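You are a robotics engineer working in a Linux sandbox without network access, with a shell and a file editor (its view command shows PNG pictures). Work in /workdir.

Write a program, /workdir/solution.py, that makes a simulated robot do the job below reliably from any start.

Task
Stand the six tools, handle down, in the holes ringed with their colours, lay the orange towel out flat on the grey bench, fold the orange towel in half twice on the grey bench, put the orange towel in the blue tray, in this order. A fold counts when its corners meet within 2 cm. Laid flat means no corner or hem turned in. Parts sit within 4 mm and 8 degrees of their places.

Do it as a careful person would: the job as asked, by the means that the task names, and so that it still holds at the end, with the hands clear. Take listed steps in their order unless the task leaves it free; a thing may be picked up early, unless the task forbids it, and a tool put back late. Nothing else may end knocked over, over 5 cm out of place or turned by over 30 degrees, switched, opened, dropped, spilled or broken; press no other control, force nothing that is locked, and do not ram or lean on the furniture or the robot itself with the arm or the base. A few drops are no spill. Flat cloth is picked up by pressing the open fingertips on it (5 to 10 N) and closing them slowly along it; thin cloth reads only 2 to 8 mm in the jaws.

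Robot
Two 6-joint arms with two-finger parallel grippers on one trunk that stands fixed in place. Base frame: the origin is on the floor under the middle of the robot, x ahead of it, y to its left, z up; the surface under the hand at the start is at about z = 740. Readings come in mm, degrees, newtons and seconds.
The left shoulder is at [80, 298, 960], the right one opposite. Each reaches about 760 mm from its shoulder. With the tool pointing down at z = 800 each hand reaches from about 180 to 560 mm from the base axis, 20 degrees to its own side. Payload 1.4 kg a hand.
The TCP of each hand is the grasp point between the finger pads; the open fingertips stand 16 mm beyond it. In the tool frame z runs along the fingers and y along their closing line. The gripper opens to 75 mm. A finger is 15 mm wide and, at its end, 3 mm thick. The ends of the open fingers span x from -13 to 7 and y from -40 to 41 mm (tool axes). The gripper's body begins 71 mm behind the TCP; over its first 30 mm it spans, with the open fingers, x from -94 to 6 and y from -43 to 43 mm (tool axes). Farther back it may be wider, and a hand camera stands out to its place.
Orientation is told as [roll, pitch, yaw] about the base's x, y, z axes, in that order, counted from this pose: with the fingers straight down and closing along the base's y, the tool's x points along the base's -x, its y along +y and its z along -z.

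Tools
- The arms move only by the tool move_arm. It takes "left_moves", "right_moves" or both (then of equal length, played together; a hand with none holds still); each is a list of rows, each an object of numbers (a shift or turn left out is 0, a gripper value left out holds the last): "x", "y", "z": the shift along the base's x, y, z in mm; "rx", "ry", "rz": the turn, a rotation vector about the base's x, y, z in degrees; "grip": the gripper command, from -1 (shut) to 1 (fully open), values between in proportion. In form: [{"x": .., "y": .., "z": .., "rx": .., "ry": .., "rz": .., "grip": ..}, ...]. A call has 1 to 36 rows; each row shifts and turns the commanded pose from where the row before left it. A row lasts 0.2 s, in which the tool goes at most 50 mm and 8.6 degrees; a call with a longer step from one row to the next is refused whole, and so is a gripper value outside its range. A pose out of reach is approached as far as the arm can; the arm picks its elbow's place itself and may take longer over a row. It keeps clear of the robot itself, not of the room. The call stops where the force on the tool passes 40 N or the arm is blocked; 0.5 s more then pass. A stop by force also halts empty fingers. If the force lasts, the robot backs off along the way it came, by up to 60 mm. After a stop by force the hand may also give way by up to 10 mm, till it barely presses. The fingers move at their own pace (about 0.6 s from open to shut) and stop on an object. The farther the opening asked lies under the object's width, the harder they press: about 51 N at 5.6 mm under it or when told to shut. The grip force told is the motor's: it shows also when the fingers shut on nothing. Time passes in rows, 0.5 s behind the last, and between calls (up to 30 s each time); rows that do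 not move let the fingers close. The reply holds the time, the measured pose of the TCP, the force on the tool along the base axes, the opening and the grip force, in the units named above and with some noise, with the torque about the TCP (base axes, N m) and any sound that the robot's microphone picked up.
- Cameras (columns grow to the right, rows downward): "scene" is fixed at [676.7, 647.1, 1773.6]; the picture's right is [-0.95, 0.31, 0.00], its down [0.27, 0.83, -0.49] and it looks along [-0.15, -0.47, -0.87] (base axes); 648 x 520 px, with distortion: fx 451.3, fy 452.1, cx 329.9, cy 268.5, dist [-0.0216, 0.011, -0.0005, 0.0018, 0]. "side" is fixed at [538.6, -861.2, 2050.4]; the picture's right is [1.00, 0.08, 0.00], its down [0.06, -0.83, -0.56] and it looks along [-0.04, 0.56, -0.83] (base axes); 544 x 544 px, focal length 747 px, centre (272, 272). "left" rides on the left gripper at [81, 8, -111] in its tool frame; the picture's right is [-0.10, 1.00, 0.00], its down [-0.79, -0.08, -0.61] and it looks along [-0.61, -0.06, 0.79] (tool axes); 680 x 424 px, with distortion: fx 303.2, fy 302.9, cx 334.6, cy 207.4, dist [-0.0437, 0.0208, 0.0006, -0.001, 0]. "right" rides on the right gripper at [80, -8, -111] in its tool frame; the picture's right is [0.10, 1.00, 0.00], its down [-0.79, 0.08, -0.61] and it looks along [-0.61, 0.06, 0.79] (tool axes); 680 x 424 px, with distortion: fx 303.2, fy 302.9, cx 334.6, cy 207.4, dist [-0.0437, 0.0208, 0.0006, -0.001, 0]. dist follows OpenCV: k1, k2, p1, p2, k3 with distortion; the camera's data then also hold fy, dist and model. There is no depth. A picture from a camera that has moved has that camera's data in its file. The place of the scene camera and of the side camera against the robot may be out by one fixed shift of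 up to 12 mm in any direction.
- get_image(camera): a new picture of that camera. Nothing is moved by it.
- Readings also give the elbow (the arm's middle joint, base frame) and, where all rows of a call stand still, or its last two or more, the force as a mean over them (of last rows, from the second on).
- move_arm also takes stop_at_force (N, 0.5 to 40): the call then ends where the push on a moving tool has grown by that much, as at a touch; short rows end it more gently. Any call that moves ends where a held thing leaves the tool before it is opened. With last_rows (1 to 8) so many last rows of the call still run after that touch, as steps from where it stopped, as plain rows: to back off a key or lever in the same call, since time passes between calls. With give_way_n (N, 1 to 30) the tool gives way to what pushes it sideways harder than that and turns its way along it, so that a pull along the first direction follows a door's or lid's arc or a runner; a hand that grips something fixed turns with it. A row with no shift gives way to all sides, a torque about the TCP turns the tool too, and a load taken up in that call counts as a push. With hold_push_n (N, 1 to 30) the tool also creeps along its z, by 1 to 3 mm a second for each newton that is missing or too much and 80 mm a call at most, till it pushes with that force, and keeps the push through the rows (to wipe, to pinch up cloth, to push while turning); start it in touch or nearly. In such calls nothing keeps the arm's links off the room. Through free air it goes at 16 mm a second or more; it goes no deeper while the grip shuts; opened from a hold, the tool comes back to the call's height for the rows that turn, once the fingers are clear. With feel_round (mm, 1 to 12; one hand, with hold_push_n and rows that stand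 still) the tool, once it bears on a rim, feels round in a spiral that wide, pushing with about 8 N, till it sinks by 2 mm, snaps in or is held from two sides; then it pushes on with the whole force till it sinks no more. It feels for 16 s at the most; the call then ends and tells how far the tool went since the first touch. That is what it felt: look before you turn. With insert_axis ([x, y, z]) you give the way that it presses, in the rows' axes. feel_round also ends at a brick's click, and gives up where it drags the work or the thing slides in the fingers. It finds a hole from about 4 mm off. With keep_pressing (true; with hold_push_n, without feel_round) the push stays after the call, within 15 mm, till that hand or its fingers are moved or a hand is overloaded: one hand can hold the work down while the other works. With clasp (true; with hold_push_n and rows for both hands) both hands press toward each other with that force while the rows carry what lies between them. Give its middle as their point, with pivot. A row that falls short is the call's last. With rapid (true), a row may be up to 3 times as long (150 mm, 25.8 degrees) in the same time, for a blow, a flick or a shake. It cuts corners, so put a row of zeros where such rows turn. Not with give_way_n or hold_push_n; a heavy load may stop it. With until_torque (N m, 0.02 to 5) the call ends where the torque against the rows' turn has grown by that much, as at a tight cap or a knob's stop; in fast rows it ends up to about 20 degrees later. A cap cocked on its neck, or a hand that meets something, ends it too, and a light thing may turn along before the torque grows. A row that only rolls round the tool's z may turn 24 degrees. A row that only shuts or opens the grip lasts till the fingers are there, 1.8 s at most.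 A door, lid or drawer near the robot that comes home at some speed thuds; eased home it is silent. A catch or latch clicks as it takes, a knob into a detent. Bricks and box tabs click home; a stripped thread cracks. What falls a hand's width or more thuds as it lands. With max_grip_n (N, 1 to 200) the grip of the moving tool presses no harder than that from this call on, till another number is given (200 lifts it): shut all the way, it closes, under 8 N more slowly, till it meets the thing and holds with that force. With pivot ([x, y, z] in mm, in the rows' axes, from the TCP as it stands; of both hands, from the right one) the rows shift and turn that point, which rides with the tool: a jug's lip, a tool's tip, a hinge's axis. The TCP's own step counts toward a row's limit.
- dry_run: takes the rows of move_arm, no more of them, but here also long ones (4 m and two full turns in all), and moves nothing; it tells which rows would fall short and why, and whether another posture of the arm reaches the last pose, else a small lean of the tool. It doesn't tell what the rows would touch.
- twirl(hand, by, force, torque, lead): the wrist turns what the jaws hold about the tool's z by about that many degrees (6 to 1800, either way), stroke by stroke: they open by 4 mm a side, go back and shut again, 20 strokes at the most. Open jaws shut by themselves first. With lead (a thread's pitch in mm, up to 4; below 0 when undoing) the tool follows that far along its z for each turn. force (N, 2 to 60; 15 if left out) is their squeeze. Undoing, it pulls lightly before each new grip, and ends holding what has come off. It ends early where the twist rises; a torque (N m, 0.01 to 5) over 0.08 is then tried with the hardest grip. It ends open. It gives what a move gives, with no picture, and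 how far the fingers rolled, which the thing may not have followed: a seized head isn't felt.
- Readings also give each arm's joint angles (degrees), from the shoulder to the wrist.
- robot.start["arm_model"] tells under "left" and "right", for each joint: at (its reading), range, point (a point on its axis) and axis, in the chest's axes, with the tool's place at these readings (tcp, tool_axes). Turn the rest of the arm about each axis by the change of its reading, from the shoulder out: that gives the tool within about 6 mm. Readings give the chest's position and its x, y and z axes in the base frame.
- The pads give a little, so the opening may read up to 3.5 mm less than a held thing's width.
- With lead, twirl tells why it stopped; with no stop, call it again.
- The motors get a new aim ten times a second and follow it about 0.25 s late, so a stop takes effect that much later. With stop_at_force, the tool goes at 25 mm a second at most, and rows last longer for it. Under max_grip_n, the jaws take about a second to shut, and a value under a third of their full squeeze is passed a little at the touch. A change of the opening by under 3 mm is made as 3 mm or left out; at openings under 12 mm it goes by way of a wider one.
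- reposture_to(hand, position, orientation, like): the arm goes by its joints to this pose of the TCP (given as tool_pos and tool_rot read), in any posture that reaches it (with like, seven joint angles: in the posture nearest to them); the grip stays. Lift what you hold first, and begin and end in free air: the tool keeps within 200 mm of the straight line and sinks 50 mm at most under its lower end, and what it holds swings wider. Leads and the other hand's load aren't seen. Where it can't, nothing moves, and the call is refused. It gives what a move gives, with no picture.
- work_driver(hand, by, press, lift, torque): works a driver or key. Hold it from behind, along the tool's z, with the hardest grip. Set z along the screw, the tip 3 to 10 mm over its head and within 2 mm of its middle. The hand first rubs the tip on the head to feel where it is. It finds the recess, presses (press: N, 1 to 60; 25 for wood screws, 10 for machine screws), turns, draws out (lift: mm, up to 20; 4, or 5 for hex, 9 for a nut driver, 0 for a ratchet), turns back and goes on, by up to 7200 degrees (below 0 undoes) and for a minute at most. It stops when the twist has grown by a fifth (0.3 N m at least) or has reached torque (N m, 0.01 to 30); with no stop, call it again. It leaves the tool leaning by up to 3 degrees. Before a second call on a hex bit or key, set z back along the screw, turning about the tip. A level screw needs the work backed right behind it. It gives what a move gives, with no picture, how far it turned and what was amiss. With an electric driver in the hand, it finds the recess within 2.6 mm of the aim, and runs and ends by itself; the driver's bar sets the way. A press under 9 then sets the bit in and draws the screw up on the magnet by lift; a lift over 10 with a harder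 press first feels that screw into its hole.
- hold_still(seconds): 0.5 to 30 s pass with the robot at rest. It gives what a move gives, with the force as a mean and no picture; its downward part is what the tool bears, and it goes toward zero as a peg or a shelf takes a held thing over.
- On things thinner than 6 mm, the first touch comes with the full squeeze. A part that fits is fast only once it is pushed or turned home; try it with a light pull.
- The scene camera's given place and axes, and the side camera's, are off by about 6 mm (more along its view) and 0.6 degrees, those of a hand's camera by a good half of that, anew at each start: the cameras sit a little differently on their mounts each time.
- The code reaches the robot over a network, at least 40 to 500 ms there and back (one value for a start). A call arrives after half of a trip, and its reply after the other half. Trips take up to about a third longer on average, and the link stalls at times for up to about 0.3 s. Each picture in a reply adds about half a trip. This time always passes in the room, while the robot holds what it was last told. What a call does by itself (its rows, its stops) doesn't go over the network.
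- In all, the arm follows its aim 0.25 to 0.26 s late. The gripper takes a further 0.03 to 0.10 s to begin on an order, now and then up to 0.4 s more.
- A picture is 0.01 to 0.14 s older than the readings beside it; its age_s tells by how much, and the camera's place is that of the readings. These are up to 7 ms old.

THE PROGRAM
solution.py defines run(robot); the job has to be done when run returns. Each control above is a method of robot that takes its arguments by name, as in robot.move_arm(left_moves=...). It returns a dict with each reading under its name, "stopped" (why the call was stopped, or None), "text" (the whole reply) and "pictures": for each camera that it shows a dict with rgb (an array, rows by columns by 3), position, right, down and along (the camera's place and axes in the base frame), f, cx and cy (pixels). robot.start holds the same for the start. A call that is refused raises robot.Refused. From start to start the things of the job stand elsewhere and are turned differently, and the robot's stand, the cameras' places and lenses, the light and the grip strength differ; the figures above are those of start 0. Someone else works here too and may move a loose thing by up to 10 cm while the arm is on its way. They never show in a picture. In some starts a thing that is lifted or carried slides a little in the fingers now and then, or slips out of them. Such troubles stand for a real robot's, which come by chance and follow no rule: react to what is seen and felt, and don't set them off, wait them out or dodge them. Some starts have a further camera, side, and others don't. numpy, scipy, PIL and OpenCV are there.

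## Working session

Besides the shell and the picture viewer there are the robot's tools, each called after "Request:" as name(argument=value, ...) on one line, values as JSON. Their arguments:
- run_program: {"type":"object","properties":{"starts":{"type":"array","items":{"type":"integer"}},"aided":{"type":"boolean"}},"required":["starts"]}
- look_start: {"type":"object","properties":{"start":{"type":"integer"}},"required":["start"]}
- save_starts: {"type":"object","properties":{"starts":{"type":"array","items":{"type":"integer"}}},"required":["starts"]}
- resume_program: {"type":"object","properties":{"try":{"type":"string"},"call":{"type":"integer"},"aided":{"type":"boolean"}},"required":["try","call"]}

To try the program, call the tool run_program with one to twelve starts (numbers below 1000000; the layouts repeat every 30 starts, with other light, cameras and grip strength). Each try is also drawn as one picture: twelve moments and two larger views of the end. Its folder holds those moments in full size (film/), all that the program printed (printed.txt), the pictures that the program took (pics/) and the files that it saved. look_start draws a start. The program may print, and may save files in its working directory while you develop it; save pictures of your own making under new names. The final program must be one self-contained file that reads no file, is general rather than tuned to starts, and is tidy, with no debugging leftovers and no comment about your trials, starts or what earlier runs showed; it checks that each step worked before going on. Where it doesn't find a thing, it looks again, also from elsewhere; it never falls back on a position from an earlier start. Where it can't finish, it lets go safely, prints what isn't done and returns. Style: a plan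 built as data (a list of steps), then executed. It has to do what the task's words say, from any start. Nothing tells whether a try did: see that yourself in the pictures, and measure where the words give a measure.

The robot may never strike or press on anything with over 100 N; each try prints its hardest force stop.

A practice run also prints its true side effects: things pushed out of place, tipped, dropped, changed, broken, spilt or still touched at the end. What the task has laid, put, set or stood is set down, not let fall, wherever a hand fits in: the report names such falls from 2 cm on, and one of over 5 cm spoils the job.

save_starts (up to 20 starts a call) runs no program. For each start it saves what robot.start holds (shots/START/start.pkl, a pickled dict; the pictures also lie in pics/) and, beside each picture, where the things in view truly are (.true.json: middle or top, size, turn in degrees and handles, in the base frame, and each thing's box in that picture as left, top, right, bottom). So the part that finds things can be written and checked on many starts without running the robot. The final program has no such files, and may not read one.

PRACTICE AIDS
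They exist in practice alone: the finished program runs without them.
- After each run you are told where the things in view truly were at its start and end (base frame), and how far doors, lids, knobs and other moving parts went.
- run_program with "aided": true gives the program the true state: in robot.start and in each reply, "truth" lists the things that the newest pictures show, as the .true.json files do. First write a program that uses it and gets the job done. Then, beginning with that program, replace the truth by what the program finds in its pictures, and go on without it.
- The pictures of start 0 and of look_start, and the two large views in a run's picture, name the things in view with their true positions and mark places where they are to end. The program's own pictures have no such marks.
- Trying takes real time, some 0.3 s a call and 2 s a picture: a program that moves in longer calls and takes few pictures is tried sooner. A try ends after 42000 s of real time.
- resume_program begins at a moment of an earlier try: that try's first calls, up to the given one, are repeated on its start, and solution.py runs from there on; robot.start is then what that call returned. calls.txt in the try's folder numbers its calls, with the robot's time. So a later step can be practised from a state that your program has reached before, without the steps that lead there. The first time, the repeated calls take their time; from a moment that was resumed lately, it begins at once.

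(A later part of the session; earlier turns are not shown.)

```bash
cd /workdir; cat dev/src/50_survey.py dev/src/65_reach.py dev/src/70_cloth.py
```

```text
# ---------------------------------------------------------------- what stands on the bench

PLATFORM = (0, 0, 828), (168, 435, 35)  # middle and half size of the slab that the arms stand on
TRAY_HALF, TRAY_WALL, TRAY_TOP, TRAY_FLOOR = np.array([150.0, 120.0]), 6.0, 30.0, 4.0


def box_gap(points, centre, half):
    outside = abs(points - centre) - half
    return length(np.maximum(outside, 0)) + np.minimum(outside.max(-1), 0)


def tool_gap(points, handle):
    end, axis = handle
    s = np.clip((points - end) @ axis, 0, TOOL_LENGTH)
    return length(points - end - np.outer(s, axis)) - np.where(s > HANDLE_LENGTH + 15, HEAD_RADIUS, HANDLE_RADIUS)


def level_pose(xy, yaw):
    return at_height(xy, BENCH), rz(yaw)


class Fixture:
    """A rigid thing with a frame of its own, which pictures of its edges keep up to date."""
    middle = np.zeros(3)

    def __init__(self, pose):
        self.pose = pose

    @property
    def yaw(self):
        return heading(self.pose[1][:, 0])

    def to_base(self, points):
        return self.pose[0] + np.asarray(points, float) @ self.pose[1].T

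    def to_local(self, points):
        return (np.asarray(points, float) - self.pose[0]) @ self.pose[1]

    def placed(self, pose):
        return chain(self.pose, pose)

    def anchor(self, view, guesses=()):
        """The thing's frame as the view shows it, or None; it is sought where it was and at the guessed frames."""
        trials = [(self.pose, 3.0, 0.5, (6, 4, 3, 2)), (self.pose, 4.0, 0.5, (16, 10, 6, 4, 3, 2))]
        trials += [(guess, 12.0, 1.5, (12, 8, 5, 3, 2)) for guess in guesses]
        best = (None, None, 0, 0.0)
        for frame, shift, twist, reaches in trials:
            fit = fit_camera(view, chain(undo(frame), view.pose), np.repeat([shift, twist], 3), self.edges, reaches)
            best = max(best, fit, key=lambda f: f[2])
            if best[3] > 0.85:
                break
        pose, _, agree, share = best
        frame = chain(view.pose, undo(pose)) if agree >= 22 and share > 0.5 else None
        LOG('   anchor', type(self).__name__, view.name, agree, share, frame and frame[0] + frame[1] @ self.middle - self.to_base(self.middle))
        if frame and agree >= 50:
            R = rz(heading(frame[1][:, 0]))
            self.pose = frame[0] + (frame[1] - R) @ self.middle, R
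        return frame


class Board(Fixture):
    """The board: which tool belongs in which notch, and where the tools lie that do not stand yet."""

    def __init__(self, pose, notches):
        super().__init__(pose)
        self.notches = notches
        self.lying = {colour: self.in_notch(colour) for colour in COLOURS}

    def in_notch(self, colour):
        return np.array([NOTCH_X[self.notches[colour]], HANDLE_END_Y, NOTCH_Z]), np.array([0.0, -1.0, 0.0])

    def edges(self, eye):
        return board_edges(eye, self.lying)

    def gap(self, points, but=None):
        points = self.to_local(points)
        return np.min([box_gap(points, (0, 0, 0), (*BOARD_HALF, BOARD_TOP))] + [box_gap(points, (-40, y, 0), (130, 4, RAIL_TOP)) for y in RAIL_Y]
                      + [tool_gap(points, handle) for colour, handle in self.lying.items() if colour != but], axis=0)


class Stand(Fixture):
    """The stand, in the frame that the board has while the stand is at its place on it."""
    middle = np.array([STAND_X, 0.0, STAND_TOP])

    def __init__(self, pose, rings):
        super().__init__(pose)
        self.rings, self.filled = rings, set()

    def hole(self, colour):
        return hole_place(self.rings[colour])

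    def in_hole(self, colour):
        return self.hole(colour) - HOLE_DEPTH * UP, UP

    def edges(self, eye):
        return stand_edges(eye, self.rings)

    def gap(self, points):
        points = self.to_local(points)
        return np.min([box_gap(points, (STAND_X, 0, 0), (*STAND_HALF, STAND_TOP))] + [tool_gap(points, self.in_hole(c)) for c in self.filled], axis=0)


class Tray(Fixture):
    """The tray, in a frame on the bench under its middle, x along its length."""

    def gap(self, points):
        points = self.to_local(points)
        wall = abs(box_gap(points[:, :2], 0, TRAY_HALF - TRAY_WALL / 2)) - TRAY_WALL / 2
        return np.maximum(wall, points[:, 2] - TRAY_TOP)


class Scene:
    """The robot and all that is known about the bench."""

    def __init__(self, robot):
        self.rig = Rig(robot)
        self.board = self.stand = self.tray = None

    def gap(self, points, but=None):
        """How far each point is from the rigid things on the bench."""
        return np.min([self.board.gap(points, but)] + [thing.gap(points) for thing in (self.stand, self.tray) if thing and thing is not but], axis=0)

    def clearance(self, points, but=None):
        """The least distance of these points from the bench and the rigid things on it."""
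        return min(points[:, 2].min() - BENCH, self.gap(points, but).min())

    def room(self, arm, pose, opening, other=None, but=None):
        """The least distance of an arm from the things, the robot and the other arm; the fingertips may touch the bench."""
        centres, radii = body_of(arm.side, pose, opening)
        gaps = np.minimum(self.gap(centres, but), box_gap(centres, *PLATFORM))
        behind_tips = (centres - pose[0]) @ pose[1][:, 2] < -20
        room = min((gaps - radii).min(), centres[behind_tips, 2].min() - BENCH)
        if other is not None:
            others, sizes = body_of(-arm.side, other, 45)
            room = min(room, (cdist(centres, others) - radii[:, None] - sizes).min() - 6)
        return room


# ---------------------------------------------------------------- finding the board and calibrating on it

def viewing_pose(arm, target, distance, yaw, roll=0.0):
    """A hand pose that shows the target in the free upper half of the picture, as nearly from above as the arm allows."""
    for lean in range(0, 70, 4):
        R = hand_axes(yaw, lean, roll)
        pose = target - distance * R @ unit([-0.43, 0, 0.9]) - R @ arm.mount()[0], R
        if arm.slack(pose) > 6 and pose[0][0] > 200 and pose[0][2] > BENCH + 120:
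            return pose
    return None


def sight_board(view, board, stand):
    """The camera's pose against the untouched board from this picture alone, with its information matrix, or None."""
    marks = {c: np.array([end + s * axis for s in np.linspace(8, HANDLE_LENGTH - 8, 8)] + [stand.hole(c) + 10 * along(a) for a in range(0, 360, 60)])
             for c, (end, axis) in board.lying.items() if c != 'black'}
    pose = align_colours(view, chain(undo(board.pose), view.pose), marks)
    for spread, reaches in (((10.0, 1.5), (8, 5, 3) if view.name in SIDES else (4, 3)), ((30.0, 4.0), (3, 2))):
        pose, information, agree, share = fit_camera(view, pose, np.repeat(spread, 3), lambda eye: np.hstack([board.edges(eye), stand.edges(eye)]), reaches)
    LOG('  sight', view.name, agree, share)
    return (pose, information) if agree > 70 and share > 0.7 else None


def calibrate(rig, place, sightings, fingertips):
    """Fits the board's place, the arms' errors and the fixed cameras to all sightings of the board at once."""
    names = list(rig.arms) + list(rig.fixed)
    spreads = [ARM_ERROR_SPREAD if name in rig.arms else np.repeat([6.0, 0.5], 3) for name in names]
    cuts = np.cumsum([3] + [len(s) for s in spreads])[:-1]
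    floor = np.diag(np.repeat([0.7, 0.15], 3) ** 2)
    weights = [np.linalg.cholesky(np.linalg.inv(3 * np.linalg.inv(information) + floor)).T for _, _, information in sightings]

    def misfit(x):
        place, *errors = np.split(x, cuts)
        errors, trial = dict(zip(names, errors)), undo(level_pose(place, place[2]))
        out = [x[3:] / np.concatenate(spreads)]
        for (view, seen, _), weight in zip(sightings, weights):
            e = errors[view.name]
            if view.name in rig.arms:
                arm = rig.arms[view.name]
                pose = chain(trial, arm.camera(forward(arm.side, arm.true_joints(*view.joints, e)), e))
            else:
                pose = chain(trial, nudged(view.pose, e))
            out.append(weight @ np.append(pose[0] - seen[0], turn_of(pose[1] @ seen[1].T)))
        for view, tips in fingertips:
            out.append((view.project(FINGERTIPS, rig.arms[view.name].mount(errors[view.name])) - tips).ravel() / 0.8)
        return np.concatenate(out)

    solved = least_squares(misfit, np.append(place, np.zeros(sum(map(len, spreads)))), loss='soft_l1', f_scale=2.0, max_nfev=25)
    misses = length(solved.fun[len(solved.x) - 3:][:6 * len(sightings)].reshape(-1, 6))
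    if misses.max() > 8 and len(sightings) > 6:
        return calibrate(rig, place, [s for s, miss in zip(sightings, misses) if miss < misses.max()], fingertips)
    place, *errors = np.split(solved.x, cuts)
    return level_pose(place, place[2]), dict(zip(names, errors)), solved.fun


def rest_pose(arm):
    """Raised at its own side, out of the cameras' and the other arm's way."""
    return np.array([260.0, 400.0 * arm.side, 1020.0]), hand_axes(25 * arm.side, 20)


def look_at(rig, arm, target, distance, swerve=0.0):
    """A picture of the target from above by this hand, or None if it is out of the arm's range."""
    pose = viewing_pose(arm, target, distance, heading(target - arm_base(arm.side)) + swerve)
    if pose is None:
        return None
    rig.move({arm: [raised(arm.pose, max(pose[0][2] - arm.pose[0][2], 0)), (at_height(pose[0], max(pose[0][2], BENCH + 215)), pose[1])]}, straight=False, rest=4)
    return rig.look(arm.name)


def withdraw(rig):
    """Raises both hands and takes them to their rest."""
    rig.move({arm: [raised(arm.pose, max(BENCH + 215 - arm.pose[0][2], 0))] for arm in rig.arms.values()}, rest=0)
    rig.move({arm: [rest_pose(arm)] for arm in rig.arms.values()}, straight=False, rest=3)


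# Looks at the board by each hand: the place along it, the distance, the hand's heading and its roll.
SURVEY_SHOTS = {'left': ((-20, 330, 0, 0), (20, 260, -45, 10), (60, 250, 30, -12), (-60, 260, 85, 0), (10, 250, 70, -25), (0, 280, 110, 15)),
                'right': ((-20, 430, 55, 0), (30, 380, 25, 20), (0, 380, 95, -10), (-30, 420, 75, 15), (0, 400, 45, -15), (20, 330, 65, 5))}


def locate_board(rig):
    """The rough frame of the board, from the fixed cameras and, if need be, from several places of the left hand."""
    views = [rig.look(name) for name in list(rig.fixed) + ['left']]
    for xy in ((430, 280), (430, 80), (560, 400), None):
        place, yaw, score = max((search_board(view) for view in views), key=lambda found: found[2])
        if score > 0.45 or xy is None and score > 0.3:
            return level_pose(place, yaw), views
        views += [view for view in [xy and look_at(rig, rig.left, at_height(xy, BENCH), 400)] if view]
    raise Failure('the tool board is not in view')


def survey(scene):
    """Finds the board, reads its colours, looks at it from several sides with each hand, and calibrates."""
    rig = scene.rig
    rig.move({arm: [rest_pose(arm)] for arm in rig.arms.values()}, straight=False, openings=dict.fromkeys(rig.arms.values(), FULL_OPENING), rest=3)
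    for attempt in range(3):
        frame, views = locate_board(rig)
        for arm in (rig.right, rig.left):
            for x, distance, yaw, roll in SURVEY_SHOTS[arm.name]:
                pose = viewing_pose(arm, frame[0] + frame[1] @ [x, 0, NOTCH_Z], distance - 25 * attempt, yaw + 7 * attempt, roll)
                if pose is not None:
                    rig.move({arm: [pose]}, straight=False, rest=4)
                    views.append(rig.look(arm.name))
            if arm is rig.right:
                rig.move({arm: [rest_pose(arm)]}, straight=False)
        if learn_from(scene, views) or attempt == 2 and scene.board:
            return
        withdraw(rig)
    raise Failure('the tool board cannot be made out')


def learn_from(scene, views):
    """Reads the colours' order and calibrates; tells whether each hand saw the board often enough."""
    rig = scene.rig
    found = [(view, *search_board(view)) for view in views if view.name == 'left']
    place = np.median([(*xy, yaw) for _, xy, yaw, _ in found], axis=0)
    amounts = sum(score * (length(xy - place[:2]) < 25) * read_colours(view, xy, yaw) for view, xy, yaw, score in found)
    board, stand = Board(level_pose(place, place[2]), assign_colours(amounts[:, :6])), Stand(None, assign_colours(amounts[:, 6:]))
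    sightings = [(view, *seen) for view in views for seen in [sight_board(view, board, stand)] if seen]
    counts = [sum(view.name == name for view, _, _ in sightings) for name in SIDES]
    if counts[0] < 2:
        return False
    fingertips = []
    for arm in rig.arms.values():
        own = [view for view in views if view.name == arm.name]
        tips = find_fingertips(own) if len(own) > 3 else None
        if tips is not None and length(tips - own[0].project(FINGERTIPS, arm.given_mount)).max() < 30:
            fingertips.append((own[0], tips))
    board.pose, errors, fun = calibrate(rig, place, sightings, fingertips)
    stand.pose, scene.board, scene.stand = board.pose, board, stand
    for name, error in errors.items():
        if name in rig.arms:
            rig.arms[name].errors = error
        else:
            rig.fixed[name] = nudged(rig.fixed[name], error)
    LOG('survey', len(views), ''.join(v.name[0] for v, _, _ in sightings), len(fingertips), board.pose[0], board.yaw, 'cost', (fun ** 2).sum(), len(fun), errors)
    return min(counts) >= 3


# ---------------------------------------------------------------- choosing poses and ways that are clear

ROOM_WANTED, SLACK_WANTED = 9.0, 7.0


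def tips_at(point, R):
    """The pose in which the ends of the fingers are at this point, with their lowest corner at its height."""
    return point - 16 * R[:, 2] + 7 * abs(R[2, 0]) * UP, R


def tips_of(pose):
    return pose[0] - tips_at(np.zeros(3), pose[1])[0]


def yaw_of(R):
    """The heading that the hand has once it is set upright."""
    return wrap(heading((swing_onto(R[:, 2], -UP) @ R)[:, 1]) - 90)


def cheapest(scene, arm, options, opening, other, lifts=(0,), but=None):
    """The cost and pose of the best of the options (cost, pose); want of reach or room, at each of the lifts, adds to the cost."""
    best = (np.inf, None)
    for cost, pose in sorted(options, key=lambda option: option[0]):
        if cost >= best[0]:
            break
        cost += 10 * max(SLACK_WANTED - min(arm.slack(raised(pose, lift)) for lift in lifts), 0) ** 1.5
        if cost < best[0]:
            cost += 6 * max(ROOM_WANTED - min(scene.room(arm, raised(pose, lift), opening, other, but) for lift in lifts), 0) ** 1.5
            best = min(best, (cost, pose), key=lambda b: b[0])
    return best


def free_pose(scene, arm, point, R, opening, other=None, last=None):
    """The pose with the fingertips at the point that is turned least from R, and from the last one, yet in reach and clear."""
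    out, options = heading(point - arm_base(arm.side)), []
    for lean in range(-16, 90, 8):
        for roll in (0, -15, 15, -30, 30):
            tilt = turn(roll * along(out)) @ turn(-lean * along(out + 90))
            for swerve in range(-90, 91, 15):
                axes = tilt @ rz(swerve) @ R
                change = 0 if last is None else np.degrees(np.arccos(np.clip((np.trace(axes @ last.T) - 1) / 2, -1, 1)))
                options.append((abs(swerve) + 0.5 * abs(lean) + 0.8 * abs(roll) + 0.3 * change, tips_at(point, axes)))
    cost, pose = cheapest(scene, arm, options, opening, other)
    if cost > 400:
        raise Failure('the %s hand has no room or reach there' % arm.name)
    return pose


def travel(scene, goals, openings=None, rest=3):
    """Takes hands to their goals by a way that is high enough to be clear."""
    rig = scene.rig
    best = (-np.inf, None)
    for height in (70, 130, 200, 270):
        paths = {}
        for arm, goal in goals.items():
            ends = [(tips_of(pose), pose[1]) for pose in (arm.pose, goal)]
            paths[arm] = [free_pose(scene, arm, at_height(p, max(p[2], BENCH + height)), R, arm.width) for p, R in ends] + [goal]
        tracks = rig.tracks(paths, 160, straight=False)
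        poses = {arm: [forward(arm.side, arm.true_joints(q)) for q in track] for arm, track in tracks.items()}
        rooms = [min(scene.room(arm, poses[arm][k], max(arm.width, (openings or {}).get(arm, 0)), poses[rig.other(arm)][k] if len(goals) > 1 else rig.other(arm).pose)
                     for arm in goals) for k in range(len(next(iter(poses.values()))))]
        spare = min(rooms) - min(rooms[0], rooms[-1], 2 * ROOM_WANTED)
        best = max(best, (spare, paths), key=lambda b: b[0])
        if spare > -3:
            break
    LOG('   travel', height, best[0], min(rooms))
    rig.move(best[1], straight=False, openings=openings, rest=rest)


def carry(scene, ways, speed=130.0, rest=1):
    """Takes the fingertips of shut hands straight through points, each with the heading that the hand should have there."""
    rig = scene.rig
    last = {arm: arm.pose for arm in rig.arms.values()}
    paths = {arm: [] for arm in ways}
    for k in range(len(next(iter(ways.values())))):
        legs = {arm: (tips_of(last[arm]), ways[arm][k][0], ways[arm][k - 1][1] if k else yaw_of(last[arm][1]), ways[arm][k][1]) for arm in ways}
        steps = 1 + int(max(max(length(b - a) / 110, abs(yaw_b - yaw_a) / 50) for a, b, yaw_a, yaw_b in legs.values()))
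        for share in np.arange(1, steps + 1) / steps:
            for checked in (False, True) if len(ways) > 1 else (True,):
                before = {arm: paths[arm][-1] if paths[arm] else arm.pose for arm in ways}
                for arm, (a, b, yaw_a, yaw_b) in legs.items():
                    other = last[rig.other(arm)] if checked else None
                    last[arm] = free_pose(scene, arm, a + share * (b - a), hand_axes(yaw_a + share * (yaw_b - yaw_a)), 5, other, before[arm][1])
            for arm in ways:
                paths[arm].append(last[arm])
    LOG('   carry', {arm.name[0]: [(round(yaw_of(p[1])), round(np.degrees(np.arccos(-p[1][2, 2]))), round(arm.slack(p)), round(scene.room(arm, p, 5))) for p in path] for arm, path in paths.items()})
    return rig.move(paths, speed, rest=rest)


# ---------------------------------------------------------------- handling cloth

PINCH_OPENING = 42.0


def pinch_pose(scene, arm, point, closing, other, later=None):
    """The cost and pose for a pinch at a point, closing as nearly along this heading as reach and room allow.

    later is a turn that the hand is to make afterwards, and where."""
    options = []
    for yaw in closing + np.arange(-180, 180, 10):
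        cost = abs(wrap(yaw + 90 - closing, 180))
        if later:
            swing = heading(point - arm_base(arm.side))
            cost += 0.6 * max(abs(swing + wrap(yaw - swing) + later[0] - heading(later[1] - arm_base(arm.side))) - 100, 0)
        options += [(cost + 0.4 * abs(lean), tips_at(point, hand_axes(yaw, lean))) for lean in (0, 8, 16, 22, 28, 33, 38, -8, -16)]
    return cheapest(scene, arm, options, PINCH_OPENING, other, (0, 60))


def pinch(rig, grips, opening=PINCH_OPENING, force=6.0, steps=6):
    """Presses the open fingertips on the cloth and closes them slowly; grips gives each arm's pose in touch with the bench."""
    rig.move({arm: [raised(pose, 22)] for arm, pose in grips.items()}, openings=dict.fromkeys(grips, opening), rest=2)
    rig.settle({arm: raised(pose, 22) for arm, pose in grips.items()}, 2.5, weights=(1, 1, 0.3), tries=2)
    rig.move({arm: [raised(pose, 3)] for arm, pose in grips.items()}, speed=45, rest=1)
    for _ in range(3):
        rig.move({arm: [raised(pose, 1)] for arm, pose in grips.items()}, push=-force * UP, rest=2)
        LOG('  press', *[x for arm, pose in grips.items() for x in (arm.pose[0] - pose[0], arm.force)])
        widest = max(arm.width for arm in grips)
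        if rig.grip(list(grips), [w for w in np.linspace(opening, 13, steps + 1)[1:] if w < widest - 3] + [0], rest=2):
            break
    LOG('  shut', *[x for arm, pose in grips.items() for x in (arm.pose[0] - pose[0], arm.force, arm.width)])
```

```bash
cd /workdir; cat dev/src/60_tools.py; cat dev/devlib.py dev/build.sh dev/t2.py
```

```text
# ---------------------------------------------------------------- standing the tools
# A handle is given as (end, axis): the middle of its free end, and the direction from there to the head.

GRASP_LEAN, GRASP_OPENING, LET_GO_OPENING = 22.0, 34.0, 26.0
# A handle that meets the near rim slides in as the wrist yields, one on the far rim jams: so aim a little short.
HOLE_AIM = np.array([-0.6, 0.0, 0.0])


def handle_in(frame, handle):
    return frame[0] + frame[1] @ handle[0], frame[1] @ handle[1]


def handle_scores(views, colour, ends, axes, first=2.0):
    """For each of many handles, how well the views show its colour on it, from first on, and none around it: 1 at best."""
    s = np.arange(first, HANDLE_LENGTH - 1, 3.0)
    total = count = 0
    for view in views:
        mask = cv2.GaussianBlur(colour_mask(view, colour).astype(np.float32), (0, 0), 0.8)
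        side = unit(np.cross(axes, ends - view.pose[0]))[:, None]

        def amount(image, stations, offsets):
            return sum(sample(image, view.project(ends[:, None] + stations[:, None] * axes[:, None] + o * side)).sum(1) for o in offsets) / len(offsets)

        shown = amount(view.free, s, (-3.5, 0, 3.5))
        beyond = np.array([-3.0, -6, -9, HANDLE_LENGTH + 4, HANDLE_LENGTH + 8])[0 if first < 5 else 3:]
        total = total + 1.5 * amount(mask, s, (-3.5, 0, 3.5)) - 0.5 * shown - amount(mask, s, (-10, 10)) - amount(mask, beyond, (0,))
        count = count + shown
    return total / max(count.max(), 8)


def fit_handle(views, colour, handle, frame, spread, with_end=True):
    """Fits a handle to the edges in the views; spread tells its freedom in the frame's axes. Also tells the share of edges that agree."""
    middle = handle[0] + HANDLE_LENGTH / 2 * handle[1]

    def trial(x):
        axis = turn(frame @ x[3:]) @ handle[1]
        return middle + frame @ x[:3] - HANDLE_LENGTH / 2 * axis, axis

    def edges_in(view, x):
        outline = Outline()
        outline.handle(*trial(x), view.pose[0], colour, 20, with_end)
        return outline.arrays()

    x = np.zeros(6)
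    for reach in (7, 4, 3, 2):
        matches = [match_edges(view, view.pose, edges_in(view, x), reach, reach > 2) for view in views]

        def misfit(y):
            across = np.concatenate([((view.project(edges_in(view, y)[0][found]) - uv) * normal).sum(1)
                                     for view, (uv, normal, found) in zip(views, matches)]) / max(reach / 5, 0.5)
            return np.concatenate([np.sign(across) * np.sqrt(np.log1p(across ** 2)), y / spread])

        solved = least_squares(misfit, x, method='lm', max_nfev=60)
        x = solved.x
    in_view = sum(view.sees(edges_in(view, x)[0]).sum() for view in views)
    return trial(x), (abs(solved.fun[:-6]) < 1.3).sum() / max(in_view, 20)


def lying_handle(views, colour, middle, yaw):
    """The handle that lies near this middle and heading, from two views or more, with its score."""
    rng = np.random.default_rng(0)
    mean, spread = np.array([*middle, yaw, 0.0]), np.array([9, 9, 12, 6, 7.0])
    for _ in range(6):
        x = mean + spread * rng.standard_normal((1200, 5))
        axes = np.column_stack([np.cos(np.radians(x[:, 3])), np.sin(np.radians(x[:, 3])), np.tan(np.radians(x[:, 4]))])
        axes = unit(axes)
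        scores = handle_scores(views, colour, x[:, :3] - HANDLE_LENGTH / 2 * axes, axes)
        elite = x[np.argsort(scores)[-40:]]
        mean, spread = elite.mean(0), 1.3 * elite.std(0) + 0.2
    k = scores.argmax()
    middle, axis = x[k, :3], axes[k]

    def head_shows(way):
        line = middle + np.outer(np.arange(4.0, 32, 2) + HANDLE_LENGTH / 2, way)
        side = 17 * unit(np.cross(way, UP))
        shown = [sample(v.lab, v.project(np.array([line - side / 6, line, line + side / 6, line - side, line + side]))) for v in views]
        return np.mean([length(s[:3, None] - s[None, 3:]).min(1).mean() for s in shown])

    axis = max((axis, -axis), key=head_shows)
    return fit_handle(views, colour, (middle - HANDLE_LENGTH / 2 * axis, axis), np.eye(3), np.full(6, 3.0))[0], scores[k]


def find_fixtures(scene):
    """Looks for the stand and the board anew; returns the views."""
    rig, board, stand = scene.rig, scene.board, scene.stand
    withdraw(rig)
    views = [rig.look(name) for name in rig.fixed]
    found = set()
    for fixture, shift, swerve in ((stand, 0, 20), (board, 0, -20), (stand, -90, 40), (stand, 90, -30)):
        if fixture not in found:
            view = look_at(rig, rig.left, fixture.to_base(fixture.middle + [0, shift, 0]), 360, swerve)
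            if view:
                views.append(view)
                if stand.anchor(view, [level_pose(*search_stand(view, stand.rings))]):
                    found.add(stand)
                if board.anchor(view, [stand.pose, level_pose(*search_board(view)[:2])]):
                    found.add(board)
    if stand not in found:
        raise Failure('the stand is not in view')
    return views


def find_tool(scene, colour, views):
    """Finds a tool that is not where it was, first roughly by the given views and then from close by."""
    rig, board = scene.rig, scene.board
    board.lying.pop(colour, None)
    plan = Plan((120, -200), (860, 560), 4.0)
    for further in ((), ((350, 50), (600, 50), (350, 430), (600, 430))):
        views = views + [view for xy in further for view in [look_at(rig, rig.left, at_height(xy, BENCH), 400)] if view]
        marks = [[(s, 0, 0) for s in np.linspace(-48, 48, 13)]]
        layers = {z: standing_out(plan, views, [colour], z, 1.0) for z in (7, 19, 31, 43)}
        for _ in range(3):
            (score, xy, yaw), z = max(((best_match(plan, [layer], marks, range(0, 180, 8)), z) for z, layer in layers.items()), key=lambda b: b[0][0])
            middle = at_height(xy, BENCH + z)
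            close = [view for swerve in (-40, 40) for view in [look_at(rig, rig.left, middle, 270, swerve)] if view]
            if len(close) == 2:
                handle, score = lying_handle(close, colour, middle, yaw)
                LOG('  candidate', middle, yaw, score, handle[0], handle[1] * 57.3)
                if score > 0.5:
                    board.lying[colour] = handle_in(undo(board.pose), handle)
                    return
            for layer in layers.values():
                layer[length(plan.xy - xy) < 40] = 0
    raise Failure('it is nowhere to be seen')


def plan_grasp(scene, colour, handle, stations):
    """The hand's pose that takes this handle with most room and reach, with the camera toward the handle's end; or None."""
    end, axis = handle
    level = along(heading(axis))
    points = np.vstack([gripper_points(GRASP_OPENING), gripper_points(2 * HANDLE_RADIUS)])
    best = (-4.0, None)
    for roll in (0, -8, 8, -16, 16, -24, 24, -34, 34):
        tilt = swing_onto(level, axis) @ turn(roll * level)
        R = tilt @ hand_axes(heading(axis), -GRASP_LEAN)
        for station in stations:
            for height in (4, 7, 10, 12):
                pose = end + station * axis + height * tilt @ UP, R
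                reach = min(scene.rig.left.slack(raised(pose, up)) for up in (0, 60))
                if reach > 2:
                    room = scene.clearance(pose[0] + points @ R.T, but=colour)
                    merit = min(room, 3.5) + 0.2 * min(reach, 10) - 0.03 * abs(roll) - 0.3 * height + 0.06 * (station - stations[0])
                    best = max(best, (merit, pose, room, reach, roll, station, height), key=lambda b: b[0])
    LOG('  grasp', best[0], *best[2:])
    return best[1]


def holds_tool(arm):
    return 7 < arm.width < 16


def take_tool(scene, colour):
    """Picks up a lying tool; returns its handle in the hand's frame."""
    rig, board, arm = scene.rig, scene.board, scene.rig.left
    end, axis = handle = handle_in(board.pose, board.lying[colour])
    grasp = (plan_grasp(scene, colour, handle, (50, 56, 62, 68))
             or plan_grasp(scene, colour, (end + HANDLE_LENGTH * axis, -axis), (48, 54, 60)))
    if grasp is None:
        raise Failure('the hand cannot get at it')
    held = handle_in(undo(grasp), handle)
    hover = raised(grasp, 55)
    above = at_height(hover[0], max(hover[0][2] + 40, min(arm.pose[0][2], BENCH + 170))), hover[1]
    rig.move({arm: [above], rig.right: [rest_pose(rig.right)]}, straight=False, openings={arm: GRASP_OPENING}, rest=0)
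    rig.move({arm: [hover]}, rest=3)
    view = rig.look('left')
    if abs(board.lying[colour][0] - board.in_notch(colour)[0]).max() < 8:
        handle = handle_in(board.anchor(view) or board.pose, board.lying[colour])
    seen, share = fit_handle([view], colour, handle, rz(heading(axis)), np.array([8, 3, 0.5, 0.3, 0.3, 2.0]))
    score = handle_scores([view], colour, seen[0][None], seen[1][None])[0]
    LOG('  lying', seen[0] - handle[0], seen[1] * 57.3, share, score)
    if share < 0.6 or score < 0.35:
        raise Failure('it has moved')
    R = swing_onto(axis, seen[1]) @ grasp[1]
    grasp = seen[0] - R @ held[0], R
    rig.move({arm: [raised(grasp, 25)]}, speed=90, rest=2)
    rig.settle({arm: raised(grasp, 25)}, 2.0, weights=(1, 1, 0.4))
    rig.move({arm: [grasp]}, speed=50, rest=2)
    LOG('  settled', rig.settle({arm: grasp}, 1.3), arm.pose[0] - grasp[0])
    rig.grip([arm], [24, 16, 0], rest=2)
    end, axis = handle_in(undo(arm.pose), seen)
    del board.lying[colour]
    rig.move({arm: [raised(grasp, 25)]}, speed=60, rest=0)
    if not holds_tool(arm):
        raise Failure('it is not in the fingers')
    return end * [1, 0, 1], unit(axis * [1, 0, 1])


def lay_tool_back(scene, colour, held):
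    """Lays the held tool into its notch and lets go."""
    rig, board, arm = scene.rig, scene.board, scene.rig.left
    end, axis = handle_in(board.pose, board.in_notch(colour))
    R = hand_axes(heading(axis) + (180 if held[1][0] > 0 else 0), -GRASP_LEAN)
    R = swing_onto(R @ held[1], axis) @ R
    R = max((turn(roll * axis) @ R for roll in (0, -12, 12, -24, 24)), key=lambda R: min(arm.slack((end - R @ held[0], R)), 8))
    goal = end + 2 * UP - R @ held[0], R
    rig.move({arm: [raised(arm.pose, max(BENCH + 150 - arm.pose[0][2], 0)), raised(goal, 110)]}, straight=False, rest=0)
    for height in (25, 0):
        rig.move({arm: [raised(goal, height)]}, speed=70, rest=2)
        rig.settle({arm: raised(goal, height)}, 2.0, tries=2)
    rig.grip([arm], [18, GRASP_OPENING], rest=2)
    rig.move({arm: [raised(goal, 70)]})
    board.lying[colour] = board.in_notch(colour)


def watching_pose(scene, colour):
    """Where the right hand sees a hole from the side, past the tools that stand."""
    stand, arm = scene.stand, scene.rig.right
    target, R = stand.to_base(stand.hole(colour) + 20 * UP), hand_axes(stand.yaw + 58, 50)
    poses = [(target - distance * R @ unit([-0.43, 0, 0.9]) - R @ arm.mount()[0], R) for distance in range(300, 520, 20)]
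    return next((pose for pose in poses if arm.slack(pose) > 5), rest_pose(arm))


def upright_pose(held, end):
    """The hand's pose, in the stand's frame, that holds the tool upright with its handle's end at this place."""
    R = hand_axes(0, 90 - GRASP_LEAN)
    R = swing_onto(R @ held[1], UP) @ R
    return end - R @ held[0], R


def measure_held(scene, colour, held):
    """Looks at the held tool with both hands; returns its handle in the hand's frame, and the stand's frame if the left hand saw it."""
    rig, stand, arm = scene.rig, scene.stand, scene.rig.left
    views = [rig.look('right'), rig.look('left')]
    if not holds_tool(arm):
        raise Failure('it has slipped out of the fingers')
    DUMP('held', ([copy.deepcopy(v) for v in views], stand, held, colour, arm))
    aside = stand.anchor(views[0])
    if aside is None:
        raise Failure('the stand has moved')
    frame = stand.anchor(views[1])
    views[0].pose = chain(frame or aside, chain(undo(aside), views[0].pose))
    parts = [arm.pose[0] + part @ arm.pose[1].T for part in gripper_parts(arm.width + 2)]
    ring = stand.to_base([stand.hole(colour) + (RING_RADIUS + 1) * along(a) for a in range(0, 360, 30)])
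    views[0].hide(parts + [ring])
    views[1].hide([np.vstack(parts[3:6] + parts[8:11]), ring])
    slips = np.array([(angle, slide) for angle in range(-30, 31, 2) for slide in range(-30, 31, 2)])
    ends, axes = np.array([handle_in((arm.pose[0], arm.pose[1] @ ry(a)), (held[0] + s * held[1], held[1])) for a, s in slips]).transpose(1, 0, 2)
    scores = handle_scores(views, colour, ends, axes) - 0.002 * abs(slips).sum(1)
    k = scores.argmax()
    seen, share = fit_handle(views, colour, (ends[k], axes[k]), arm.pose[1], np.array([3, 1.5, 3, 1.5, 4, 1.5]))
    found = handle_in(undo(arm.pose), seen)
    over = handle_in(undo(frame or aside), seen)
    LOG('  measured', scores[k], share, found[0], found[1] * 57.3, 'over hole', over[0] - stand.hole(colour), over[1] * 57.3, frame is None)
    if scores[k] < 0.25:
        raise Failure('it does not sit in the fingers as it should')
    return found, frame


def aim_at_hole(scene, colour, held):
    """Looks and corrects until the handle's end is just over its hole."""
    rig, stand, arm = scene.rig, scene.stand, scene.rig.left
    aim = stand.hole(colour) + HOLE_AIM
    for attempt in range(7):
        held, seen = measure_held(scene, colour, held)
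        frame = seen or stand.pose
        end, axis = handle_in(undo(frame), handle_in(arm.pose, held))
        miss = end - aim
        near = length(axis[:2]) < 0.04 and miss[2] < 12
        if seen and near and abs(miss[0]) < 1.8 + 0.1 * attempt and abs(miss[1]) < 1.0 + 0.1 * attempt:
            break
        goal = chain(frame, upright_pose(held, aim + 6 * UP))
        fine = near and length(miss[:2]) < 5
        if not fine:
            rig.move({arm: [raised(goal, max(miss[2] - 14, 0)), goal]}, speed=50, rest=2)
        rig.settle({arm: goal}, 0.7 if fine else 1.0, held[0], (1, 1, 0.4), swing=not fine)
    return held, frame


def lower_into_hole(scene, colour, held, frame):
    """Lowers the handle to the bottom of the hole, as far as the hand has room; tells whether it went in."""
    rig, arm = scene.rig, scene.rig.left
    aim, above = scene.stand.hole(colour) + HOLE_AIM, arm.pose

    def miss():
        return handle_in(undo(frame), handle_in(arm.pose, held))[0] - aim

    def pose_at(ahead, depth):
        return above[0] + frame[1] @ [ahead - first[0], 0, -depth - first[2]], above[1]

    first = miss()
    for ahead, depth in ((0, 8), (-3, 9), (0, 13)):
        rig.move({arm: [pose_at(ahead, depth)]}, speed=25, rest=2)
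        LOG('  down', depth, miss(), arm.force)
        if miss()[2] < -5.5:
            break
    else:
        rig.move({arm: [raised(above, 3)]}, speed=40, rest=2)
        return False
    points = gripper_points(LET_GO_OPENING) @ above[1].T
    deepest = next((d for d in np.arange(HOLE_DEPTH - 1, 18, -1) if scene.clearance(pose_at(0, d)[0] + points) > 2.5), 18)
    for depth in (17, deepest):
        rig.move({arm: [pose_at(0.4, depth)]}, speed=25, rest=2)
    LOG('  down', depth, miss(), arm.force)
    return miss()[2] < -12


def put_in_hole(scene, colour, held):
    """Turns the held tool upright, sets it down in its hole, and backs away."""
    rig, stand, arm = scene.rig, scene.stand, scene.rig.left
    hole, watch = stand.hole(colour), watching_pose(scene, colour)
    rig.move({arm: [raised(arm.pose, max(BENCH + 115 - arm.pose[0][2], 0))] + [stand.placed(upright_pose(held, hole + way)) for way in ([-65, 0, 50], 25 * UP)],
              rig.right: [rig.right.pose, pose_between(rig.right.pose, watch, 0.6), watch]}, speed=120, rest=3)
    for _ in range(4):
        held, frame = aim_at_hole(scene, colour, held)
        if lower_into_hole(scene, colour, held, frame):
            break
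    else:
        raise Failure('it does not go into its hole')
    rig.grip([arm], [17, LET_GO_OPENING], rest=2)
    (p, R), back = arm.pose, -along(stand.yaw)
    rig.move({arm: [(p + 35 * back + 16 * UP, R), (p + 70 * back + 70 * UP, R)]}, speed=70, rest=1)


def stands_in_hole(scene, colour, view):
    frame = scene.stand.anchor(view)
    if frame is None:
        return False
    end, axis = handle_in(frame, scene.stand.in_hole(colour))
    axes = unit(axis + [(x, y, 0) for x in (-0.03, 0, 0.03) for y in (-0.03, 0, 0.03)])
    score = handle_scores([view], colour, np.tile(end, (len(axes), 1)), axes, HOLE_DEPTH + 4).max()
    LOG('  STANDS', colour, score, [(o['tilt'], o['foot_top_z'][0]) for n, o in _STATE['truth'].items() if n.startswith(colour + ' ') and 'tray' not in n])
    return score > 0.5


def stand_tool(scene, colour):
    """Stands one tool in its hole, looking for things anew whenever they are not as expected."""
    rig, arm = scene.rig, scene.rig.left
    held = trouble = None
    for attempt in range(6):
        try:
            if trouble:
                views = find_fixtures(scene)
                if held and not holds_tool(arm):
                    held = None
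                if held and attempt >= 3:
                    held = lay_tool_back(scene, colour, held)
                if not held:
                    rig.move({arm: [rest_pose(arm)], rig.right: [watching_pose(scene, colour)]}, straight=False, openings={arm: FULL_OPENING}, rest=3)
                    if stands_in_hole(scene, colour, rig.look('right')):
                        break
                    rig.move({rig.right: [rest_pose(rig.right)]}, straight=False)
                    find_tool(scene, colour, views)
            held = held or take_tool(scene, colour)
            if held[1][0] > 0:
                held = lay_tool_back(scene, colour, held)
                held = take_tool(scene, colour)
            put_in_hole(scene, colour, held)
            held = None
            if stands_in_hole(scene, colour, rig.look('right')):
                break
            raise Failure('it does not stand in its hole')
        except Failure as failure:
            trouble = failure
            LOG('TROUBLE', colour, failure)
    else:
        if held and holds_tool(arm):
            lay_tool_back(scene, colour, held)
        raise trouble
    scene.stand.filled.add(colour)


# ======== development helpers (not part of the final program)
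import copy, os, pickle, time, traceback
np.set_printoptions(precision=1, suppress=True, linewidth=220)
_STATE = dict(t=0.0, calls=0, truth={}, n=0)
def LOG(*a):
    with open('log.txt', 'a') as f:
        print('%6.1f #%d' % (_STATE['t'], _STATE['calls']), *[round(float(x), 2) if isinstance(x, (float, np.floating)) else x for x in a], file=f)
def SAVE(name, image):
    _STATE['n'] += 1
    cv2.imwrite('d%03d_%s.png' % (_STATE['n'], name), np.ascontiguousarray(image[..., ::-1]) if image.ndim == 3 else image)
def DUMP(name, thing):
    _STATE['n'] += 1
    pickle.dump(thing, open('d%03d_%s.pkl' % (_STATE['n'], name), 'wb'))
def TRUTH(name):
    return _STATE['truth'].get(name)
def ALIAS():
    import sys, types
    m = types.ModuleType('<run_path>'); m.__dict__.update(globals()); sys.modules['<run_path>'] = m
def _slim(self):
    d = dict(self.__dict__); d.pop('lab', None); d['free'] = d['free'].astype(np.uint8); return d
def _fat(self, d):
    self.__dict__.update(d); self.free = self.free.astype(np.float32); self.lab = cv2.cvtColor(self.rgb.astype(np.float32) / 255, cv2.COLOR_RGB2Lab)
View.__getstate__, View.__setstate__ = _slim, _fat
class Spy:
    def __init__(self, robot):
        ALIAS()
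        self._r = robot; self.start = robot.start; self.Refused = robot.Refused
        self._see(robot.start)
    def _see(self, r):
        _STATE['t'] = r.get('t', _STATE['t'])
        for o in r.get('truth', []):
            if 'top' in o: _STATE.setdefault('places', {})[o['name']] = o
            if 'centre' in o: _STATE['truth'][o['name']] = o
        odd = {k: v for k, v in r.items() if not any(s in k for s in ('tool_', 'ft_force', 'torque', 'gripper_', 'joint angles', 'elbow', 'chest', 'truth', 'pictures', 'text', 'arm_model', 'joints allow', 'mean force', 'taken', 'stops so far', 'stopped in')) and k != 't' and v}
        if odd: LOG('  REPLY', odd)
    def __getattr__(self, name):
        def call(**k):
            r = getattr(self._r, name)(**k)
            _STATE['calls'] += 1
            self._see(r)
            return r
        return call
def CHECKPOINT(tag, scene, *things):
    robot, scene.rig.robot = scene.rig.robot, None
    pickle.dump((scene, things), open('cp_%d.pkl' % _STATE['calls'], 'wb'))
    scene.rig.robot = robot
    LOG('checkpoint', tag)
def RESTORE(robot, path):
    scene, things = pickle.load(open(path, 'rb'))
    scene.rig.robot = robot
    if getattr(scene, 'tray', None) is None:
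        scene.tray = None
    _STATE['calls'] = int(path.split('_')[-1][:-4])
    return (scene, *things)
def TOWEL():
    o = TRUTH('orange towel')
    return np.array(o['own_corners'])
def SNAP(rig, tag, names=None):
    views = [rig.look(n) for n in (names or rig.fixed)]
    DUMP(tag, views)
    o = TRUTH('orange towel') or {}
    LOG('SNAP', _STATE['n'], tag, np.array(o.get('own_corners', [])).astype(int).tolist(), o.get('lies_open'), o.get('top_z'), {k: v for k, v in o.items() if k not in ('name', 'centre', 'corners', 'own_corners', 'lies_open', 'top_z', 'box')})
    return views
def TRUE_TRAY(scene):
    o = TRUTH('blue tray') or _STATE['places']['blue tray']
    scene.tray = Tray(level_pose(o.get('centre', o.get('top')), wrap(o['yaw'] + 90, 180)))
def P(*a): return np.array(a, float)
def two(rig, a, b, Ra, Rb):
    return {rig.left: (np.array(a, float), Ra), rig.right: (np.array(b, float), Rb)}
def go(rig, *steps, **k):
    LOG('   slack', [[round(a.slack(p)) for a, p in poses.items()] for poses in steps])
    rig.move({a: [poses[a] for poses in steps] for a in steps[0]}, **k)
#!/bin/bash
# usage: build.sh main.py
cd /workdir; cat dev/src/[0-8]*.py dev/devlib.py "$1" > solution.py && python3 -c "
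import ast;ast.parse(open('/workdir/solution.py').read())" && date

def run(robot):
    robot = Spy(robot)
    scene = Scene(robot); rig = scene.rig
    survey(scene)
    CHECKPOINT('surveyed', scene)
    for colour in ('green', 'purple', 'yellow', 'black', 'blue', 'red'):
        LOG(colour)
        try:
            stand_tool(scene, colour)
        except Failure as e:
            LOG('FAILED', colour, e)
            CHECKPOINT('failed', scene)
            return
    withdraw(rig)
    rig.grip([rig.left], [75], rest=3)
    CHECKPOINT('tools', scene)
    DUMP('top', [rig.look(n) for n in rig.fixed])
```

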